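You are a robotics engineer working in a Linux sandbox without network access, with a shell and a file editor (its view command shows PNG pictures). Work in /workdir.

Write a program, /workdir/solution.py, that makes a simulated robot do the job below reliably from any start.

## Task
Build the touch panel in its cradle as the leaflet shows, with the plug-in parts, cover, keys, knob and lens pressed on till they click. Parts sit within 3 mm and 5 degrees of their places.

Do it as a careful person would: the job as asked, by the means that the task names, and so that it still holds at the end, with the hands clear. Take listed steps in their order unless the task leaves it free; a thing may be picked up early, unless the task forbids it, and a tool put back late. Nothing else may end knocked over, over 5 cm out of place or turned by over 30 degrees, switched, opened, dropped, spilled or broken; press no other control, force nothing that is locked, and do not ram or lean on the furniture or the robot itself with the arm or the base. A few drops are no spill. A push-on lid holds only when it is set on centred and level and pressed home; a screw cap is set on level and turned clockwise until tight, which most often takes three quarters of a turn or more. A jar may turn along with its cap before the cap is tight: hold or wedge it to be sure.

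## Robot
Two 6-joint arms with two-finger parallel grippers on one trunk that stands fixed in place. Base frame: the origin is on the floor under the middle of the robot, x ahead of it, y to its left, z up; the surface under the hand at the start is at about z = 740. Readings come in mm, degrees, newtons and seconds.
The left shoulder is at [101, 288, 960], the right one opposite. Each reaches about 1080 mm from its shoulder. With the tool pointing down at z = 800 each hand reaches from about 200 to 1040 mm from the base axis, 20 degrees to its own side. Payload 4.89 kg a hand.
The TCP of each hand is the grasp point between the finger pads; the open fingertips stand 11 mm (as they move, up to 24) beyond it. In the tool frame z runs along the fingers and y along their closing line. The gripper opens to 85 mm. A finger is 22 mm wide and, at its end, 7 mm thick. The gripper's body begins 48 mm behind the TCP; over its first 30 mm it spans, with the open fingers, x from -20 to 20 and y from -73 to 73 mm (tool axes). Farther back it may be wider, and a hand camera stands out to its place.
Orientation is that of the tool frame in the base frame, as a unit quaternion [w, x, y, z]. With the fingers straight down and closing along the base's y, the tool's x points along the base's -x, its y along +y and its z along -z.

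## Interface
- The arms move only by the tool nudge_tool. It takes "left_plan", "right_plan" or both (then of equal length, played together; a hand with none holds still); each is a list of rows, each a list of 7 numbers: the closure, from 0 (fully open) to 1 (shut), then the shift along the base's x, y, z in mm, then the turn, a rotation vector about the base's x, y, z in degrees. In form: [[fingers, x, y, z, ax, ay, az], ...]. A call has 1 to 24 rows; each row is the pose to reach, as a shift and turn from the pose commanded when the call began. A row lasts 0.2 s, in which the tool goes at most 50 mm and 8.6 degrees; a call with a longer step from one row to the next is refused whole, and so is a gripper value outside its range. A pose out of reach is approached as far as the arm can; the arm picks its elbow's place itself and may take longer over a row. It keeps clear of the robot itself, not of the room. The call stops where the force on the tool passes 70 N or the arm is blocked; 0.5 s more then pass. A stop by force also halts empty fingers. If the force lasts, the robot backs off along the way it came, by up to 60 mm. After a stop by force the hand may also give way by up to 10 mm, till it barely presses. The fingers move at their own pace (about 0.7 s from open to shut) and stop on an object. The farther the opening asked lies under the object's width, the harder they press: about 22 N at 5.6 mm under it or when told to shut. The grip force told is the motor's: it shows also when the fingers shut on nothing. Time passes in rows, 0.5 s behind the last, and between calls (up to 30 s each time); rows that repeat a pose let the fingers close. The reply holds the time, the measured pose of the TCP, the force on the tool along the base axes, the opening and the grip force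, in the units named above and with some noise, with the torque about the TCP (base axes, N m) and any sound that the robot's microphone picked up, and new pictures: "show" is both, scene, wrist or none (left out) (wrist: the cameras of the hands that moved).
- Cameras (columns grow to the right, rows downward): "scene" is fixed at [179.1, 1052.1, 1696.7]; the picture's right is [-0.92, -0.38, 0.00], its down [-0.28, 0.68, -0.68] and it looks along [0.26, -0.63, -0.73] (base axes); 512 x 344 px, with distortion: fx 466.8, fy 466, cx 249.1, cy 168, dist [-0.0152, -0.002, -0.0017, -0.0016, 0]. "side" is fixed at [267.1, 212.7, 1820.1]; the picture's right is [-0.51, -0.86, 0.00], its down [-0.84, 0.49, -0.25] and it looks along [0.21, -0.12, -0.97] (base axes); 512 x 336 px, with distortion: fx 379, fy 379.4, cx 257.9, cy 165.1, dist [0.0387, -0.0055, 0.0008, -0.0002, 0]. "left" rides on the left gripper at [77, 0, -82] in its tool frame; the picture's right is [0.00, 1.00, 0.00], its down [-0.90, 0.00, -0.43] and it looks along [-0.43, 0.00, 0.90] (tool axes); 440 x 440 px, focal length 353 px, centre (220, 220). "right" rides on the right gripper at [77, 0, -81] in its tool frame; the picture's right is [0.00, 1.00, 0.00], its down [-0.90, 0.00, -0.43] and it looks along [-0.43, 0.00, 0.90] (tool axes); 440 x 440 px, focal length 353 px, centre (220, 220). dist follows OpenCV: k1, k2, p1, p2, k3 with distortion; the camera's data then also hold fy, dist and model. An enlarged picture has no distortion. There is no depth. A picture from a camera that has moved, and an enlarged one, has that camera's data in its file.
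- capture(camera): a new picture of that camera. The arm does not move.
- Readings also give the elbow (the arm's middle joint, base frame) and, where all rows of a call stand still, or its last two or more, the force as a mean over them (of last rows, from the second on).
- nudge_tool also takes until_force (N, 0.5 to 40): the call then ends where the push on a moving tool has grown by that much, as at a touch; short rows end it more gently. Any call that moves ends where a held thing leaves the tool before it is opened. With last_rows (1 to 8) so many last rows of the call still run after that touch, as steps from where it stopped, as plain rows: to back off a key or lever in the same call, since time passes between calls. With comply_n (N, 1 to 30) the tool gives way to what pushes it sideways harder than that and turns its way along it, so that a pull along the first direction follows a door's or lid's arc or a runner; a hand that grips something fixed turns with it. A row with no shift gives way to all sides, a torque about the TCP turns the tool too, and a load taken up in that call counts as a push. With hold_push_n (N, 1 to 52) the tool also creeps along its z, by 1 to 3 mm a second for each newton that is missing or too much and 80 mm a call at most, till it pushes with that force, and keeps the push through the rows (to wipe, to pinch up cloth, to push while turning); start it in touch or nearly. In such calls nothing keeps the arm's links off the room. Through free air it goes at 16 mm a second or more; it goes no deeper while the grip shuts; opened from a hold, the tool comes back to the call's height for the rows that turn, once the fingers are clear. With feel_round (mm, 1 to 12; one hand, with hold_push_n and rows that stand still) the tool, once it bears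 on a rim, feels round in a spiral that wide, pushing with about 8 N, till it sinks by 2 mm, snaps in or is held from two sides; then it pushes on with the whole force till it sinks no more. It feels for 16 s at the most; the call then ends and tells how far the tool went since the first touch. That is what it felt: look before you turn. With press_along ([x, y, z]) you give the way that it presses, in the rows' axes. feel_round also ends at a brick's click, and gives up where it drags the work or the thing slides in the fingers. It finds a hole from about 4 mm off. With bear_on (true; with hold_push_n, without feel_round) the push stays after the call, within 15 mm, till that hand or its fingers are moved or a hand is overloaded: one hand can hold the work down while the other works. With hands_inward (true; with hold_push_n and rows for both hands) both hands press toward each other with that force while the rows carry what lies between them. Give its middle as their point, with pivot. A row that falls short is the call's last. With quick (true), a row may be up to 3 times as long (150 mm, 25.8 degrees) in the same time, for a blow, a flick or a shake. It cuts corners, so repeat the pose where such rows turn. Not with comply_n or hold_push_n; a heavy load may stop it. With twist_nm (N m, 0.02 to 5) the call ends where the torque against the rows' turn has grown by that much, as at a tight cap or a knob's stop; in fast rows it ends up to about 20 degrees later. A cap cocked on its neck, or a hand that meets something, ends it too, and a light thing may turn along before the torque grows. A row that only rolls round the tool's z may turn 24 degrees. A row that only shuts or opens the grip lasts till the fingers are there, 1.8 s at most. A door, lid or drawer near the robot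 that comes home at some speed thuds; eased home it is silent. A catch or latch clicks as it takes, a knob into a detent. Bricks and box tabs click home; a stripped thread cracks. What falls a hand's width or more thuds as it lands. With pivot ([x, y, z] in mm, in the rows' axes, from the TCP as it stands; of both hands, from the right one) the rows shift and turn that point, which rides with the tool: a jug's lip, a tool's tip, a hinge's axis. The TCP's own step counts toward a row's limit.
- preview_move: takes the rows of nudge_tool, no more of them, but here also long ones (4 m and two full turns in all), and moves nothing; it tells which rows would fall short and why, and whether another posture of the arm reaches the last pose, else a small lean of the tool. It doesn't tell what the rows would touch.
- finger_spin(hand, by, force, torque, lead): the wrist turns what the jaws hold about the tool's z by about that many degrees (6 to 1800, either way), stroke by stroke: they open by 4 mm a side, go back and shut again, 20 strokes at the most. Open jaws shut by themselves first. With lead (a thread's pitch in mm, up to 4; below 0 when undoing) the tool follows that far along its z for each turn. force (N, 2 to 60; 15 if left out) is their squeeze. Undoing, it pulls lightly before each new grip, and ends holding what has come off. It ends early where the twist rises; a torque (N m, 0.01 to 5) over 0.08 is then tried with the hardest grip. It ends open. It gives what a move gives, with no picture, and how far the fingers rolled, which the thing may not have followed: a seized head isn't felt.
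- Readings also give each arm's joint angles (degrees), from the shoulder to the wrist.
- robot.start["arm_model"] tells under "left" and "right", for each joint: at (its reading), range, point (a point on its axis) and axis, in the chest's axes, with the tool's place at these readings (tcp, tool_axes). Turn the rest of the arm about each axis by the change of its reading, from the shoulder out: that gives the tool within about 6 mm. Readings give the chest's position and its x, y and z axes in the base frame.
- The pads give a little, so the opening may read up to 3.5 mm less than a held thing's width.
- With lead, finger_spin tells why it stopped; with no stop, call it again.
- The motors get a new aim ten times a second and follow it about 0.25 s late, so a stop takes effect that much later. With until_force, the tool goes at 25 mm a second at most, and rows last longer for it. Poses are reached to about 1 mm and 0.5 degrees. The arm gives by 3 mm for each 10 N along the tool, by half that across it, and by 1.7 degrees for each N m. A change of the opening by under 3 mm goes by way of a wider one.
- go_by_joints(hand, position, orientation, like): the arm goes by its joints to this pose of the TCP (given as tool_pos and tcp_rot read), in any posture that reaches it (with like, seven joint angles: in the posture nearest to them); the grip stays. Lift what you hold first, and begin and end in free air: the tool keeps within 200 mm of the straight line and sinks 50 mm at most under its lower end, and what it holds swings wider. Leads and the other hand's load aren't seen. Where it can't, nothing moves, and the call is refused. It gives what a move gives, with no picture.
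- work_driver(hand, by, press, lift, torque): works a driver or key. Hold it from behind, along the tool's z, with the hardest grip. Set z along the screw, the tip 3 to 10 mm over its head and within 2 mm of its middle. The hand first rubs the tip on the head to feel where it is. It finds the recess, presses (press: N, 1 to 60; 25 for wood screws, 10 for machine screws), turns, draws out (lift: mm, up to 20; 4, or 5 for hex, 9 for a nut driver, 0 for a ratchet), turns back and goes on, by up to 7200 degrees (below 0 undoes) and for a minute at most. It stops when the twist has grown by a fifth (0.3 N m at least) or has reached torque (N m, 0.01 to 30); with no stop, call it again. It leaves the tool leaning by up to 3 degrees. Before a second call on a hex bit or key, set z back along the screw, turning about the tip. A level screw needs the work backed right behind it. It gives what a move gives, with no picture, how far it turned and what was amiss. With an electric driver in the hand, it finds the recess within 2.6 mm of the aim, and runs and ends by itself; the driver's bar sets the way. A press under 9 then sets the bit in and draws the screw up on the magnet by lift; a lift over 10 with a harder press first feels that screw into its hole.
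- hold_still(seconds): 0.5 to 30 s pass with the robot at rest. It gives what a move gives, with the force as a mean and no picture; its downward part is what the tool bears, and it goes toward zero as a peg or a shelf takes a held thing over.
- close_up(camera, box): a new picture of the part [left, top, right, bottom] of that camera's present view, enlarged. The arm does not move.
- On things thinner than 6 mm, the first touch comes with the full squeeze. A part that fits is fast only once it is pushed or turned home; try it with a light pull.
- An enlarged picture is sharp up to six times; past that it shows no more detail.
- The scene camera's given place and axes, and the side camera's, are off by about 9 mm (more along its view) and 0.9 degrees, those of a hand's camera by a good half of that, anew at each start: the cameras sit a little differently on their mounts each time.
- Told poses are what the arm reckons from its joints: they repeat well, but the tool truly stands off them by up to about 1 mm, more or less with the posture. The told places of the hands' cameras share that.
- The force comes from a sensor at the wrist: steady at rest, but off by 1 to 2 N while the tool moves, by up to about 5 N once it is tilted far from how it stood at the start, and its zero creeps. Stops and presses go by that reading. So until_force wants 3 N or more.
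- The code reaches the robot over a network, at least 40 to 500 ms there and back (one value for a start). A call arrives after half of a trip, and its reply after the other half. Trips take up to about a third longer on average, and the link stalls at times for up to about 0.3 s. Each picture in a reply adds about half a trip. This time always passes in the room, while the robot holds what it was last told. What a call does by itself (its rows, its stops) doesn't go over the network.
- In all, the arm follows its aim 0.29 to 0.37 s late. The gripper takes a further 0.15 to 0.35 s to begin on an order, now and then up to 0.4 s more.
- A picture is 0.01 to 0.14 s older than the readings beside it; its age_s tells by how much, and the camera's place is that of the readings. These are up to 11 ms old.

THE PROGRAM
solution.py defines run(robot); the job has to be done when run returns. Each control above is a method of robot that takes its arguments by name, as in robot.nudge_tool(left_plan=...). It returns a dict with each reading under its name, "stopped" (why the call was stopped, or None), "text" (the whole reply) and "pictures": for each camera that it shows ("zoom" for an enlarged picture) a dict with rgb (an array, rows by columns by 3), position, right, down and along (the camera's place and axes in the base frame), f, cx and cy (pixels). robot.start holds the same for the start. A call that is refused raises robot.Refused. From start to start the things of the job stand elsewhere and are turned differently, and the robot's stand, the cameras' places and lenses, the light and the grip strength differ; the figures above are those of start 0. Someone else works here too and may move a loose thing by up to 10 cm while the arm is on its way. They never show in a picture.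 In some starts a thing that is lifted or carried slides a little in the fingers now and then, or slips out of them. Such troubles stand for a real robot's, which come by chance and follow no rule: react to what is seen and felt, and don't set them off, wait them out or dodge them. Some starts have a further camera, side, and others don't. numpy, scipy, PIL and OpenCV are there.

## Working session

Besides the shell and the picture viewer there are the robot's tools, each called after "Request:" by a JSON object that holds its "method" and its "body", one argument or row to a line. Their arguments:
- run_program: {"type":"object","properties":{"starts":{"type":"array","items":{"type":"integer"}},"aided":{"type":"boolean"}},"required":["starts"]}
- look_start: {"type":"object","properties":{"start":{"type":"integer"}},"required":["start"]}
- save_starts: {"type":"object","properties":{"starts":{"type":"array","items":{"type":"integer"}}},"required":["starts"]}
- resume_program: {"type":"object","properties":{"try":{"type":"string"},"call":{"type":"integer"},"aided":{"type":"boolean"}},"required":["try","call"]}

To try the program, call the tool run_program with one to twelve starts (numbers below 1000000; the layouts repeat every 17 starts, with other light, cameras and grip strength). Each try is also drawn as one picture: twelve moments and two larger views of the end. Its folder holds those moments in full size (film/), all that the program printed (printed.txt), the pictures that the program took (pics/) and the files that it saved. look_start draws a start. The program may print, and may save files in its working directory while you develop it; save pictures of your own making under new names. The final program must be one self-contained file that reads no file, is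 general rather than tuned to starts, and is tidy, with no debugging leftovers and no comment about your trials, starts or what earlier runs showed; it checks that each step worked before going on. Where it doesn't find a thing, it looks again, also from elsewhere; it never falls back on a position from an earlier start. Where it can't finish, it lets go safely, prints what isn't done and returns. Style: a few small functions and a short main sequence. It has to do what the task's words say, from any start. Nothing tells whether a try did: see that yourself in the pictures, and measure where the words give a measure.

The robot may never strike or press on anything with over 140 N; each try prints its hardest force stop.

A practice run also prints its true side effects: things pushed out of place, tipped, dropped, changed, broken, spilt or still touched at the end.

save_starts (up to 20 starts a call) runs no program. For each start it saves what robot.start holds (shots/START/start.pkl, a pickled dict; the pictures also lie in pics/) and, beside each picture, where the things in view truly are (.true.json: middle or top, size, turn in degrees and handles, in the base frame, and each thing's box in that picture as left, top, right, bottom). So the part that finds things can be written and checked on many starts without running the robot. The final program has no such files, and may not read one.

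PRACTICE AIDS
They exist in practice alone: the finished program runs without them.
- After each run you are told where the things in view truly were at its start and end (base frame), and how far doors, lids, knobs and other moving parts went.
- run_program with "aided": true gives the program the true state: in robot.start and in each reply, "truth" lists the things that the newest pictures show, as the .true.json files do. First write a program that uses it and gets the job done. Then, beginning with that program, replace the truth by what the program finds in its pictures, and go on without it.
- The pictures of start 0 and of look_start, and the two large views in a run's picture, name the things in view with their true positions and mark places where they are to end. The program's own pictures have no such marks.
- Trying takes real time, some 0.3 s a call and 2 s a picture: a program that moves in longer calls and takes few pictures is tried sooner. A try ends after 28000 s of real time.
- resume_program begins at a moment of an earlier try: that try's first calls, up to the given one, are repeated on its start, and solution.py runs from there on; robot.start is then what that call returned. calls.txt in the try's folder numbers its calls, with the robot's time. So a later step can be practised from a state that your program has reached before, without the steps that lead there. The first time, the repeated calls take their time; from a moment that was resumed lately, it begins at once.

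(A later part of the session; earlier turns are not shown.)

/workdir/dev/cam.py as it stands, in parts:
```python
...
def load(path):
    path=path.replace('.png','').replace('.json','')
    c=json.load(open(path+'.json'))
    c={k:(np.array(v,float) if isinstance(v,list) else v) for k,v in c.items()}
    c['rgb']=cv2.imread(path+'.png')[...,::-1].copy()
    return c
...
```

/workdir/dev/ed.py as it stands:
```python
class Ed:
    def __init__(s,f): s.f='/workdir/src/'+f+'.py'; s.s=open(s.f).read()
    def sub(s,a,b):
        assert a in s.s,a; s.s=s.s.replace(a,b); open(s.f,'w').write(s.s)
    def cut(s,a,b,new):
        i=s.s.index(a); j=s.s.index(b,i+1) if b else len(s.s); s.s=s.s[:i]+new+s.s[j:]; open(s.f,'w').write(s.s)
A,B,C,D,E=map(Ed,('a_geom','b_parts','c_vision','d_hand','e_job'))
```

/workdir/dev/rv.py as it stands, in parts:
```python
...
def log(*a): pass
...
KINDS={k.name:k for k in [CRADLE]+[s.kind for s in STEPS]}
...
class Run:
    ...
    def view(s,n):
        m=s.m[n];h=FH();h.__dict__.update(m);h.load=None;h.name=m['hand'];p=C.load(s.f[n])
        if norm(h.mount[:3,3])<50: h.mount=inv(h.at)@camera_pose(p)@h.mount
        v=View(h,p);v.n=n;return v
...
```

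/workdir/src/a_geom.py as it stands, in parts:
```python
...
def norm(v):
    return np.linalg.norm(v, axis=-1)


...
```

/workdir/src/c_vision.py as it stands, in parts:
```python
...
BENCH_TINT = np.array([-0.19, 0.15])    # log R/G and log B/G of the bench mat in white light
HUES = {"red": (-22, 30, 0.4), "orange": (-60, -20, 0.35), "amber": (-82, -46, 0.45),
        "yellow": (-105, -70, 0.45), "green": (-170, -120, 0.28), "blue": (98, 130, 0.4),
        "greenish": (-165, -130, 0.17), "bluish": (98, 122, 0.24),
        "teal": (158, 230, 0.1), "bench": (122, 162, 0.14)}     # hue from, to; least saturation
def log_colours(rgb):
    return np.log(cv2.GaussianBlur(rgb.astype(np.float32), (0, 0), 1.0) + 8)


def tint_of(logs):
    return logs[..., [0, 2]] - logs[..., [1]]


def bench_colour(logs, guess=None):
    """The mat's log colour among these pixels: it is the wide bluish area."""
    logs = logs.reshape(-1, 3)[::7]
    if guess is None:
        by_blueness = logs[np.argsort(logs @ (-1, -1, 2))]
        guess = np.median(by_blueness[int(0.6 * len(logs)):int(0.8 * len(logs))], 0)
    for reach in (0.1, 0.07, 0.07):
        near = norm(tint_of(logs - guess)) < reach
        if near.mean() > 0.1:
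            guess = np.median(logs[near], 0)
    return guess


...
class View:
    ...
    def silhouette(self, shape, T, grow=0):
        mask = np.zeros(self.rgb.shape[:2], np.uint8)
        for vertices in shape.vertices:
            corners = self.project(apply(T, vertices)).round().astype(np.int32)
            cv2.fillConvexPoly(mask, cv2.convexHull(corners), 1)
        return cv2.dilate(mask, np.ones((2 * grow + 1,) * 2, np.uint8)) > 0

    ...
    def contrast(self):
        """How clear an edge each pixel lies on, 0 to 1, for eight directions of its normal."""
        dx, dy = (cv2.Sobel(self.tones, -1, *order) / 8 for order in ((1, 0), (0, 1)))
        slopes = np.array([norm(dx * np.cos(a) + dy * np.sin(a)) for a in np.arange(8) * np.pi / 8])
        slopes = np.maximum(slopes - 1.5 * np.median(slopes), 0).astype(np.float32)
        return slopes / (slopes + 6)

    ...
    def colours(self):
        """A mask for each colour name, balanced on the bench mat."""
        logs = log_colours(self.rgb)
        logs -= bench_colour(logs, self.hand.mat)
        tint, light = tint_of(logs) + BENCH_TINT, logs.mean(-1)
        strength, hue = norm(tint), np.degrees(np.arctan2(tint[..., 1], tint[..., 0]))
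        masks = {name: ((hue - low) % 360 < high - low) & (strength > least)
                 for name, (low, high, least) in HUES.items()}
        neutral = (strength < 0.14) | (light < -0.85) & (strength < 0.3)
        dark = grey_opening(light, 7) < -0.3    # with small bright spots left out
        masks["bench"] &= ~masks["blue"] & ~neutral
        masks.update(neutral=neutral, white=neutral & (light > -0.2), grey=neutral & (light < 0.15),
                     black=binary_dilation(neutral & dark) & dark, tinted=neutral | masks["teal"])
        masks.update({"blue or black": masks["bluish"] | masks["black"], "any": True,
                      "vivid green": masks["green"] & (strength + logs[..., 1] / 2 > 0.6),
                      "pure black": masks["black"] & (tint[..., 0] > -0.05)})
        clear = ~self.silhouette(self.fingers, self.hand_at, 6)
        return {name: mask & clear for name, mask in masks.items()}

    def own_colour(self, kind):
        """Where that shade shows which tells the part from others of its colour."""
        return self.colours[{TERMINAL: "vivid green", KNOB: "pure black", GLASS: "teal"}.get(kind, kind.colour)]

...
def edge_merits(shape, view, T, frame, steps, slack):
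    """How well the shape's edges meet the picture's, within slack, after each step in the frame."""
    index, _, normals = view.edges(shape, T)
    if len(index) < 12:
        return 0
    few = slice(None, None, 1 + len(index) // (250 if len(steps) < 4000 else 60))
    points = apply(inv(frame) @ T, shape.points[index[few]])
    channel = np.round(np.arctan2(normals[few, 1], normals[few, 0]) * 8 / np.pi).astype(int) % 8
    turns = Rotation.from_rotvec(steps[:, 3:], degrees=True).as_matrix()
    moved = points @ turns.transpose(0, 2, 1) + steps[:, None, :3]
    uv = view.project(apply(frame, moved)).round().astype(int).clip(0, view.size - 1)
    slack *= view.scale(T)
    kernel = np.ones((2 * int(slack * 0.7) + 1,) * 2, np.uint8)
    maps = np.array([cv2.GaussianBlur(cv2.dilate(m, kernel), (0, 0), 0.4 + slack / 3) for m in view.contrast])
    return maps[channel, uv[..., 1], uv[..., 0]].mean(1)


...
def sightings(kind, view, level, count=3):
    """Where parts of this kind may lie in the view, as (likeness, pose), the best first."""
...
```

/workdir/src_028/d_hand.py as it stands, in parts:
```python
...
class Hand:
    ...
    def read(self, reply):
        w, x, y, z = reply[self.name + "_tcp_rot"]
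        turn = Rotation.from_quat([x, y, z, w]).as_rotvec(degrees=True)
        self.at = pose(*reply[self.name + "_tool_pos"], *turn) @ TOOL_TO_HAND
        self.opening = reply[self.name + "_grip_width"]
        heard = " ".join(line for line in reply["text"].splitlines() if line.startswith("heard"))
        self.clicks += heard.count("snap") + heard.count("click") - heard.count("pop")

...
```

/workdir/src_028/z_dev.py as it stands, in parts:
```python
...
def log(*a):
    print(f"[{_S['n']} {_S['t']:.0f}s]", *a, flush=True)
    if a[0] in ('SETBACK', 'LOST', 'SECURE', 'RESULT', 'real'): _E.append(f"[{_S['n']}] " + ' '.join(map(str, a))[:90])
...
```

View /workdir/view/s.png

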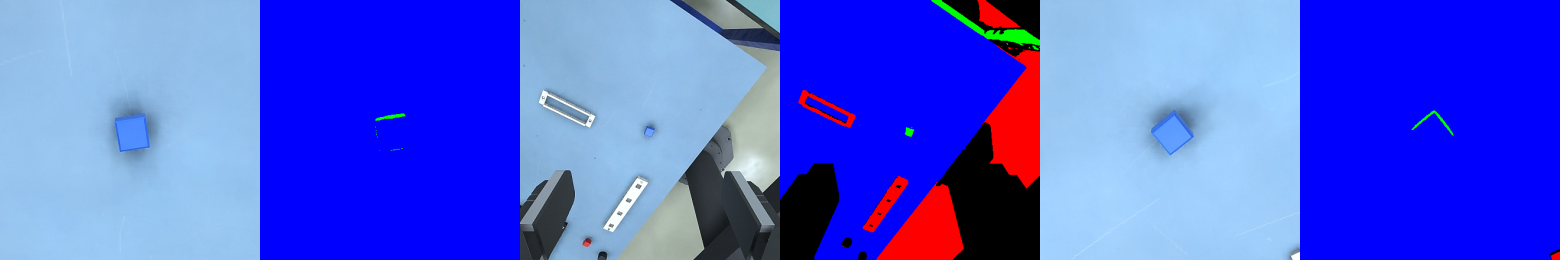

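```bash
cd /workdir && cat > dev/cm.py <<'P'
"""colour margins on the recorded close-ups"""
import os,re
os.environ['OMP_NUM_THREADS']=os.environ['OPENBLAS_NUM_THREADS']='1'
exec(open('/workdir/dev/rv.py').read().split("if __name__")[0])
from multiprocessing import Pool
from collections import defaultdict
cv2.setNumThreads(1)
def collect(name):
    r=Run(name);out=[];seen=set()
    for n,k,m,x,y in re.findall(r'\[(\d+) \d+s\] inspect ([a-z ]+) \[\(([\d.]+), \[([-\d.]+), ([-\d.]+)\]',open(r.dir+'/printed.txt').read()):
        if float(m)<0.6 or k in seen: continue
        ss=[s for s in sightings(KINDS[k],r.view(int(n)),r.m[int(n)]['cradle'][2,3],2) if norm(s[1][:2,3]-(float(x),float(y)))<8]
        if ss: out.append((name,int(n),k,ss[0][1]));seen.add(k)
    return out
def variant(v,how):
    if how=='as is': return
    b=np.exp(bench_colour(log_colours(v.rgb),v.hand.mat))-8
    g={'bright':255/b[2],'brighter':275/b[2],'dark':90/b[2]}[how]
    v.rgb=(v.rgb*g).clip(0,255).astype(np.uint8)
    v.hand.mat=np.log(((np.exp(v.hand.mat)-8)*g).clip(0,245)+8) if g<1 else v.hand.mat
HOWS=('as is','bright','brighter','dark')
def measure(c):
    name,n,k,T=c;r=Run(name);k=KINDS[k];out=[]
    for how in HOWS:
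        v=r.view(n);variant(v,how)
        ins=v.silhouette(k.shape,T)&v.colours['any'];core=cv2.erode(np.uint8(ins),np.ones((7,7)))>0
        logs=log_colours(v.rgb);logs-=bench_colour(logs,v.hand.mat);t=np.median(tint_of(logs)[core],0)+BENCH_TINT
        band=v.silhouette(k.shape,T,16)&~v.silhouette(k.shape,T,4)&v.colours['any']
        out.append((v.colours[k.colour][ins].mean(),np.degrees(np.arctan2(t[1],t[0])),norm(t),np.median(logs[core].mean(1)),v.colours['bench'][band].mean(),v.own_colour(k)[band].mean()))
    return out
if __name__=='__main__':
    f='/workdir/dev/closeups.pkl'
    with Pool(2) as p:
        if not os.path.exists(f):
            names=[os.path.basename(os.path.dirname(d)) for b in('021','022','036') for d in glob.glob(f'/workdir/runs/{b}_*/meta.pkl')]
            pickle.dump(sum(p.map(collect,names,1),[]),open(f,'wb'))
        cs=[c for c in pickle.load(open(f,'rb')) if len(sys.argv)<2 or any(a in c[2] for a in sys.argv[1:])];R=np.array(p.map(measure,cs))
    for k in KINDS:
        i=[j for j,c in enumerate(cs) if c[2]==k]
        if not i: continue
        print(k,len(i),HUES.get(KINDS[k].colour,KINDS[k].colour))
        for h,how in enumerate(HOWS):
            x=R[i,h];w=cs[i[x[:,0].argmin()]]
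            print(f'   {how:9} share {np.sort(x[:,0])[:3].round(2)} {w[0][9:]}:{w[1]} hue {x[:,1].min():.0f}..{x[:,1].max():.0f} sat {x[:,2].min():.2f}..{x[:,2].max():.2f} light {x[:,3].min():.2f}..{x[:,3].max():.2f} bench {x[:,4].min():.2f} spill {x[:,5].max():.2f}')
P
timeout 570 python3 dev/cm.py
```

```text
back shell 35 grey
   as is     share [0.97 0.97 0.97] 25:73 hue 103..115 sat 0.05..0.07 light -0.31..-0.21 bench 1.00 spill 0.00
   bright    share [0.97 0.97 0.97] 25:73 hue 100..112 sat 0.05..0.08 light -0.32..-0.18 bench 0.95 spill 0.00
   brighter  share [0.14 0.65 0.82] 25:73 hue 94..112 sat 0.05..0.15 light -0.30..-0.12 bench 0.58 spill 0.01
   dark      share [0.96 0.97 0.97] 25:73 hue 106..121 sat 0.05..0.08 light -0.30..-0.20 bench 1.00 spill 0.00
circuit board 35 (-165, -130, 0.17)
   as is     share [0.82 0.82 0.82] 26:101 hue -151..-147 sat 0.33..0.56 light -0.60..-0.25 bench 0.99 spill 0.00
   bright    share [0.81 0.82 0.82] 26:101 hue -151..-147 sat 0.33..0.58 light -0.62..-0.25 bench 0.89 spill 0.00
   brighter  share [0.61 0.64 0.64] 18:99 hue -162..-147 sat 0.29..0.56 light -0.60..-0.24 bench 0.47 spill 0.00
   dark      share [0.81 0.82 0.82] 26:101 hue -153..-148 sat 0.31..0.53 light -0.57..-0.24 bench 0.99 spill 0.00
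buzzer 35 black
   as is     share [0.75 0.76 0.77] 378:124 hue 67..117 sat 0.03..0.05 light -0.93..-0.52 bench 1.00 spill 0.00
   bright    share [0.75 0.78 0.78] 378:124 hue 56..113 sat 0.02..0.05 light -0.97..-0.53 bench 1.00 spill 0.00
   brighter  share [0.7  0.71 0.71] 436:205 hue 79..137 sat 0.02..0.12 light -0.95..-0.49 bench 0.76 spill 0.00
   dark      share [0.74 0.75 0.75] 436:205 hue 79..127 sat 0.02..0.05 light -0.88..-0.50 bench 1.00 spill 0.00
terminal block 35 (-170, -120, 0.28)
   as is     share [0.79 0.79 0.8 ] 104:156 hue -150..-147 sat 0.76..0.89 light -0.26..-0.08 bench 0.68 spill 0.00
   bright    share [0.76 0.76 0.77] 108:240 hue -154..-148 sat 0.58..0.90 light -0.27..-0.07 bench 0.68 spill 0.00
   brighter  share [0.64 0.68 0.69] 388:161 hue -166..-150 sat 0.46..0.83 light -0.28..-0.02 bench 0.71 spill 0.00
   dark      share [0.78 0.78 0.79] 427:154 hue -150..-147 sat 0.72..0.87 light -0.25..-0.08 bench 0.69 spill 0.00
relay 34 (-60, -20, 0.35)
   as is     share [0.78 0.79 0.81] 26:183 hue -53..-38 sat 0.60..1.09 light -0.32..-0.06 bench 0.94 spill 0.00
   bright    share [0.11 0.17 0.17] 12:176 hue -78..-56 sat 0.44..1.03 light -0.44..-0.15 bench 0.93 spill 0.00
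   brighter  share [0.09 0.09 0.12] 108:264 hue -81..-57 sat 0.35..0.97 light -0.43..-0.14 bench 0.69 spill 0.00
   dark      share [0.77 0.79 0.8 ] 26:183 hue -52..-38 sat 0.56..1.05 light -0.31..-0.05 bench 0.95 spill 0.00
spacer 34 white
   as is     share [0.66 0.66 0.72] 26:234 hue -154..172 sat 0.00..0.08 light 0.16..0.37 bench 0.70 spill 0.00
   bright    share [0.66 0.66 0.71] 26:234 hue -113..144 sat 0.01..0.11 light -0.01..0.20 bench 0.68 spill 0.00
   brighter  share [0.02 0.06 0.06] 388:239 hue -151..127 sat 0.01..0.17 light -0.03..0.21 bench 0.68 spill 0.00
   dark      share [0.66 0.67 0.72] 353:230 hue -168..173 sat 0.00..0.08 light 0.15..0.36 bench 0.73 spill 0.00
display carrier 33 blue or black
   as is     share [0.95 0.95 0.96] 103:347 hue 110..117 sat 0.42..0.61 light -0.28..-0.04 bench 1.00 spill 0.00
   bright    share [0.47 0.49 0.51] 361:361 hue 114..124 sat 0.29..0.56 light -0.29..-0.02 bench 0.77 spill 0.00
   brighter  share [0.29 0.3  0.32] 102:338 hue 114..137 sat 0.23..0.57 light -0.29..-0.00 bench 0.05 spill 0.00
   dark      share [0.95 0.95 0.95] 103:347 hue 110..117 sat 0.42..0.60 light -0.26..-0.04 bench 1.00 spill 0.00
display module 24 neutral
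   as is     share [0.95 0.95 0.98] 27:373 hue 122..137 sat 0.06..0.13 light -1.17..-0.70 bench 0.81 spill 0.19
   bright    share [0.95 0.95 0.98] 27:373 hue 119..139 sat 0.06..0.13 light -1.26..-0.71 bench 0.80 spill 0.20
   brighter  share [0.7  0.85 0.87] 112:376 hue 105..139 sat 0.09..0.20 light -1.24..-0.69 bench 0.81 spill 0.18
   dark      share [0.95 0.95 0.98] 27:373 hue 123..139 sat 0.06..0.12 light -1.13..-0.67 bench 0.83 spill 0.17
cover glass 29 tinted
   as is     share [0.83 0.87 0.92] 11:440 hue 154..174 sat 0.09..0.38 light -0.42..-0.22 bench 0.86 spill 0.00
   bright    share [0.86 0.92 0.92] 11:440 hue 132..174 sat 0.03..0.38 light -0.42..-0.22 bench 0.86 spill 0.00
   brighter  share [0.2  0.21 0.23] 11:440 hue 100..164 sat 0.08..0.40 light -0.41..-0.20 bench 0.86 spill 0.00
   dark      share [0.75 0.82 0.86] 11:440 hue 153..174 sat 0.10..0.36 light -0.39..-0.21 bench 0.86 spill 0.00
front cover 34 white
   as is     share [0.74 0.74 0.74] 321:479 hue -84..155 sat 0.00..0.08 light 0.36..0.48 bench 0.90 spill 0.09
   bright    share [0.15 0.74 0.74] 328:533 hue -74..146 sat 0.01..0.23 light 0.09..0.35 bench 0.89 spill 0.09
   brighter  share [0.04 0.04 0.05] 12:450 hue -58..149 sat 0.02..0.25 light 0.05..0.37 bench 0.73 spill 0.10
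   dark      share [0.74 0.74 0.74] 321:479 hue -168..176 sat 0.00..0.07 light 0.34..0.46 bench 0.90 spill 0.09
green key cap 34 (-170, -120, 0.28)
   as is     share [0.91 0.92 0.93] 383:826 hue -146..-144 sat 0.69..0.94 light -0.43..-0.19 bench 0.55 spill 0.00
   bright    share [0.91 0.92 0.93] 383:826 hue -146..-144 sat 0.68..0.99 light -0.45..-0.20 bench 0.55 spill 0.00
   brighter  share [0.86 0.88 0.88] 383:826 hue -155..-148 sat 0.55..0.95 light -0.43..-0.21 bench 0.55 spill 0.00
   dark      share [0.9  0.91 0.92] 383:826 hue -147..-144 sat 0.66..0.91 light -0.41..-0.18 bench 0.55 spill 0.00
yellow key cap 34 (-105, -70, 0.45)
   as is     share [0.9 0.9 0.9] 106:497 hue -94..-82 sat 0.81..1.43 light -0.09..0.07 bench 0.72 spill 0.00
   bright    share [0.89 0.89 0.89] 106:497 hue -99..-78 sat 0.64..1.29 light -0.34..0.01 bench 0.71 spill 0.00
   brighter  share [0.73 0.85 0.86] 103:509 hue -101..-75 sat 0.49..1.15 light -0.36..-0.01 bench 0.72 spill 0.00
   dark      share [0.89 0.89 0.89] 103:509 hue -95..-82 sat 0.77..1.36 light -0.08..0.08 bench 0.72 spill 0.00
blue key cap 33 (98, 130, 0.4)
   as is     share [0.78 0.9  0.93] 427:539 hue 119..128 sat 0.66..0.83 light -0.28..-0.10 bench 1.00 spill 0.00
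   bright    share [0.14 0.14 0.15] 25:588 hue 132..136 sat 0.49..0.72 light -0.34..-0.18 bench 1.00 spill 0.00
   brighter  share [0.16 0.17 0.19] 12:659 hue 132..137 sat 0.49..0.72 light -0.35..-0.19 bench 0.99 spill 0.00
   dark      share [0.89 0.95 0.95] 427:539 hue 119..128 sat 0.65..0.81 light -0.26..-0.09 bench 1.00 spill 0.00
red key cap 33 (-22, 30, 0.4)
   as is     share [0.9  0.92 0.92] 112:560 hue -3..-0 sat 0.88..1.16 light -0.52..-0.26 bench 0.91 spill 0.00
   bright    share [0.9  0.93 0.93] 112:560 hue -4..-0 sat 0.68..1.12 light -0.62..-0.32 bench 0.90 spill 0.00
   brighter  share [0.9  0.92 0.92] 112:560 hue 1..5 sat 0.61..1.05 light -0.63..-0.31 bench 0.90 spill 0.00
   dark      share [0.89 0.91 0.91] 112:560 hue -2..0 sat 0.82..1.10 light -0.49..-0.24 bench 0.93 spill 0.00
lens 33 (-82, -46, 0.45)
   as is     share [0.63 0.68 0.7 ] 388:605 hue -73..-62 sat 0.71..1.23 light -0.34..-0.15 bench 1.00 spill 0.00
   bright    share [0.19 0.21 0.23] 109:673 hue -92..-68 sat 0.69..1.22 light -0.44..-0.22 bench 1.00 spill 0.00
   brighter  share [0.13 0.14 0.15] 108:808 hue -98..-70 sat 0.61..1.19 light -0.45..-0.22 bench 0.99 spill 0.00
   dark      share [0.6  0.65 0.68] 388:605 hue -73..-61 sat 0.65..1.16 light -0.30..-0.14 bench 1.00 spill 0.00
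knob 33 black
   as is     share [0.88 0.88 0.89] 328:689 hue 82..115 sat 0.02..0.05 light -0.84..-0.67 bench 1.00 spill 0.00
   bright    share [0.88 0.89 0.89] 378:640 hue 69..110 sat 0.02..0.06 light -0.88..-0.69 bench 1.00 spill 0.00
   brighter  share [0.82 0.87 0.88] 328:689 hue 81..98 sat 0.03..0.13 light -0.87..-0.62 bench 1.00 spill 0.00
   dark      share [0.86 0.87 0.88] 328:689 hue 93..125 sat 0.03..0.06 light -0.81..-0.63 bench 1.00 spill 0.00
```

```bash
cd /workdir && python3 - <<'P'
exec(open('dev/ed.py').read())
C.sub('''        logs = log_colours(self.rgb)
        logs -= bench_colour(logs, self.hand.mat)
''','''        logs = log_colours(self.rgb)
        burnt = logs > np.log(253)      # channels at their limit, which falsify the hue
        glare = burnt[..., 1] & (logs.min(-1) > np.log(210))
        logs -= bench_colour(logs, self.hand.mat)
''')
C.sub('''        masks = {name: ((hue - low) % 360 < high - low) & (strength > least)
''','''        hues = np.array([hue, hue + burnt @ (16, 0, -9)])
        masks = {name: ((hues - low) % 360 < high - low).any(0) & (strength > least)
''')
C.sub("(light < -0.85) & (strength < 0.3)\n","(light < -0.85) & (strength < 0.3) | glare\n")
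C.sub('''        slopes = np.maximum(slopes - 1.5 * np.median(slopes), 0).astype(np.float32)
        return slopes / (slopes + 6)''','''        slopes = np.maximum(slopes - 1.5 * np.median(slopes), 0)
        return np.uint8(255 * slopes / (slopes + 6))''')
C.sub("lies on, 0 to 1, for","lies on, 0 to 255, for")
C.sub('''    maps = np.array([cv2.GaussianBlur(cv2.dilate(m, kernel), (0, 0), 0.4 + slack / 3) for m in view.contrast])
''','''    maps = np.array([cv2.GaussianBlur(np.float32(cv2.dilate(m, kernel)) / 255, (0, 0), 0.4 + slack / 3)
                     for m in view.contrast])
''')
C.sub('''            if near.mean() > 0.1:''','''            if near.mean() > 0.1:''') if False else None
P
timeout 570 python3 dev/cm.py | grep -v dark | awk '/^[a-z]/{printf "\n%-16s",$1" "$2;next}{match($0,/\[.*\]/);printf " | %s sp %s",substr($0,RSTART,RLENGTH),$NF}'
```

```text
back shell       | [0.97 0.97 0.97] sp 0.00 | [0.97 0.97 0.97] sp 0.09 | [0.14 0.65 0.82] sp 0.49
circuit board    | [0.82 0.82 0.82] sp 0.00 | [0.81 0.82 0.82] sp 0.00 | [0.61 0.64 0.64] sp 0.00
buzzer 35        | [0.75 0.76 0.77] sp 0.00 | [0.75 0.78 0.78] sp 0.00 | [0.7  0.71 0.71] sp 0.00
terminal block   | [0.79 0.79 0.8 ] sp 0.00 | [0.76 0.76 0.77] sp 0.00 | [0.64 0.68 0.69] sp 0.00
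relay 34         | [0.78 0.79 0.81] sp 0.00 | [0.34 0.38 0.69] sp 0.00 | [0.2  0.23 0.26] sp 0.00
spacer 34        | [0.66 0.66 0.72] sp 0.00 | [0.66 0.66 0.71] sp 0.03 | [0.59 0.61 0.61] sp 0.38
display carrier  | [0.95 0.95 0.96] sp 0.00 | [0.91 0.92 0.94] sp 0.00 | [0.44 0.46 0.47] sp 0.16
display module   | [0.95 0.95 0.98] sp 0.19 | [0.95 0.95 0.98] sp 0.20 | [0.87 0.89 0.9 ] sp 0.19
cover glass      | [0.83 0.87 0.92] sp 0.00 | [0.86 0.92 0.92] sp 0.00 | [0.2  0.21 0.23] sp 0.00
front cover      | [0.74 0.74 0.74] sp 0.09 | [0.74 0.74 0.75] sp 0.09 | [0.72 0.72 0.73] sp 0.45
green key        | [0.91 0.92 0.93] sp 0.00 | [0.91 0.92 0.93] sp 0.00 | [0.86 0.88 0.88] sp 0.00
yellow key       | [0.9 0.9 0.9] sp 0.00 | [0.89 0.89 0.89] sp 0.00 | [0.73 0.85 0.86] sp 0.00
blue key         | [0.81 0.9  0.93] sp 0.00 | [0.93 0.94 0.94] sp 0.00 | [0.96 0.97 0.99] sp 0.00
red key          | [0.9  0.92 0.92] sp 0.00 | [0.9  0.93 0.93] sp 0.00 | [0.9  0.92 0.92] sp 0.00
lens 33          | [0.63 0.68 0.7 ] sp 0.00 | [0.58 0.65 0.65] sp 0.00 | [0.45 0.57 0.57] sp 0.00
knob 33          | [0.88 0.88 0.89] sp 0.00 | [0.88 0.89 0.89] sp 0.00 | [0.82 0.87 0.88] sp 0.00
```

```bash
cd /workdir && awk '/===== cover glass/{p=1} /===== front/{p=0} p' runs/036_start328/printed.txt | grep -v -E "poses|leads" | cut -c1-150 | head -40; echo; grep -B8 -A6 "didn't close" runs/036_start436/printed.txt | grep -v -E "poses|leads" | cut -c1-150 | head -14; sed -i "s/'=' \* 2000 + '\\\\n' + //" src/z_dev.py; tail -2 src/z_dev.py
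```

```text
[435 829s] ===== cover glass
[439 844s] inspect cover glass [(0.67, [745.5, -389.4])]
[448 861s] study cover glass 0.74 (744.1 -387.8 745.0 yaw 23.8 tilt 7.4) -0.3
[449 861s] grasp right 0.59 (754.9 -385.4 764.6 yaw 23.8 tilt 7.4) (724.6 73.9 811.8 yaw 90.0 tilt 0.1) 54 0
[452 868s] hover [ 0.23  0.58 -0.27 -0.    0.    0.13] 0.6 0.6
[454 876s] gripped 54.1 54 [-0.51 -0.32 -0.17  0.1   0.18  0.1 ]
[455 876s] ref [ 0.27  0.5  -0.07  0.01  0.01  0.1 ] 0.5
[457 882s] SETBACK it slipped in the fingers
[458 883s]    >> stopped in row 1 (right hand): the held thing left the tool; the commanded pose is now the measured one
[458 883s] LOST cover glass (743.8 -387.4 823.2 yaw 23.8 tilt 7.3) 42.2
[464 892s] inspect cover glass [(0.74, [750.4, -384.8]), (0.15, [808.2, -280.1])]
[473 913s] study cover glass 0.78 (749.7 -384.8 744.7 yaw 22.6 tilt 8.1) -0.8
[474 913s] grasp right 0.4 (749.7 -387.5 764.1 yaw 22.6 tilt 8.1) (724.6 61.9 811.8 yaw 90.0 tilt 0.1) 54 0
[476 949s] hover [ 0.07 -0.19 -0.18 -0.    0.   -0.04] 0.62 0.62
[477 954s] touch [-0.3  0.2  2.1  0.1  0.1 -0.3]
[479 958s] gripped 54.1 54 [-0.34  0.05 -0.18  0.01  0.04 -0.33]
[480 958s] ref [ 0.18  0.44 -0.07 -0.01 -0.01 -0.1 ] 0.56
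[482 964s]    >> stopped in row 4 (right hand): the held thing left the tool; the commanded pose is now the measured one
[482 964s] SETBACK it slipped in the fingers
[483 966s] LOST cover glass (749.6 -384.6 822.2 yaw -157.2 tilt 8.0) 42.2
[489 974s] inspect cover glass [(0.76, [749.5, -384.5]), (0.16, [809.0, -280.3])]
[498 996s] study cover glass 0.76 (749.3 -384.5 744.8 yaw 23.6 tilt 7.8) -0.5
[499 996s] grasp right 0.4 (749.3 -387.1 764.0 yaw 23.6 tilt 7.8) (724.6 61.9 811.8 yaw 90.0 tilt 0.1) 54 0
[501 1017s] hover [-0.13 -0.08 -0.19 -0.    0.   -0.03] 0.63 0.63
[502 1023s] touch [ 0.4  0.   2.1  0.   0.1 -0.2]
[504 1026s] gripped 54.1 54 [ 0.51  0.13 -0.18 -0.17 -0.06 -0.08]
[505 1026s] ref [-0.16  0.45 -0.05 -0.   -0.   -0.01] 0.55
[508 1032s] held [([0.3, -0.0, -0.8, -0.4, 0.0, 0.0], 0.7), ([0.3, -0.0, -0.7, -0.5, 0.1, 0.0], 0.71)]
[511 1040s] held [([0.3, 0.0, -0.9, -0.4, -0.0, -0.1], 0.71), ([0.4, 0.0, -1.0, -0.5, -0.1, -0.1], 0.72)]
[513 1043s] held [([0.2, 0.2, -0.6, -0.2, 0.1, -0.0], 0.8), ([0.2, 0.2, -0.7, -0.3, 0.1, -0.0], 0.8)]
[513 1043s] host [-0.1  -0.35 -0.01  0.   -0.    0.04] 0.41 382
[517 1052s] settled [ 0.11 -0.82  8.26  0.4  -0.13 -0.21]
[518 1055s] down 5 [ 0.61 -0.62  1.26  0.15 -0.38 -0.13] 0
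[524 1071s] rub from -0.2
[526 1079s] rub to -0.5
[530 1084s] CHECK cover glass [ 0.25 -0.61  0.31  0.16  1.09  0.13] 0.73 0.73

[325 631s] settled [-0.17 -0.77 37.15 -0.16  0.06  0.06]
[327 637s] down 5 [-0.47 -0.67 -0.15 -0.16  0.06  0.06] 0
[333 645s] CHECK spacer [-0.88 -0.76  1.46  0.18 -0.23  0.  ] 0.98 0.91
[333 645s] ===== spacer
[337 655s] inspect spacer [(0.94, [382.9, 93.4]), (0.89, [427.4, 66.7]), (0.88, [415.4, 109.6])]
[338 655s] grasp right 0.25 (382.9 93.4 776.5 yaw 75.0 tilt 0.0) (602.7 -21.4 798.1 yaw 0.1 tilt 0.0) 12 0
[340 661s] hover [ 0.17  0.3   0.04 -0.   -0.   -0.  ] 0.97 0.97
[342 667s] gripped 0.0 12 [ 0.07  0.43 -0.44 -0.16  0.02 -0.46]
[342 667s] SETBACK the fingers didn't close on it
[354 689s] study spacer 0.13 (372.4 68.7 820.8 yaw 89.8 tilt 89.5) 74.6
[364 715s] search (382.9 93.4 740.2 yaw 0.0 tilt 0.0)
[374 738s] study spacer 0.94 (417.7 169.8 740.2 yaw -2.0 tilt 0.0) 0.1
[375 738s] grasp right 0.14 (417.7 169.8 776.5 yaw 43.0 tilt 0.0) (602.7 -21.4 798.1 yaw 0.1 tilt 0.0) 12 0
--
    log('real', round(_time.time() - t0), 'cpu', round(_time.process_time()))
    print('\n'.join(_E[-12:]))
```

```bash
cd /workdir && python3 - <<'P'
s=open('src/z_dev.py').read()
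s=s.replace('''*a, flush=True)''','''*a, flush=True, file=_F)''').replace("_E = []","_E = []; _F = open('log.txt', 'w')")
s=s.replace("round(_time.process_time()))","round(_time.process_time()), 'MB', __import__('resource').getrusage(0).ru_maxrss // 1024)")
open('src/z_dev.py','w').write(s)
P
./build.sh dev; rm -rf src_037; cp -r src src_037
```

```text
1634 lines
```

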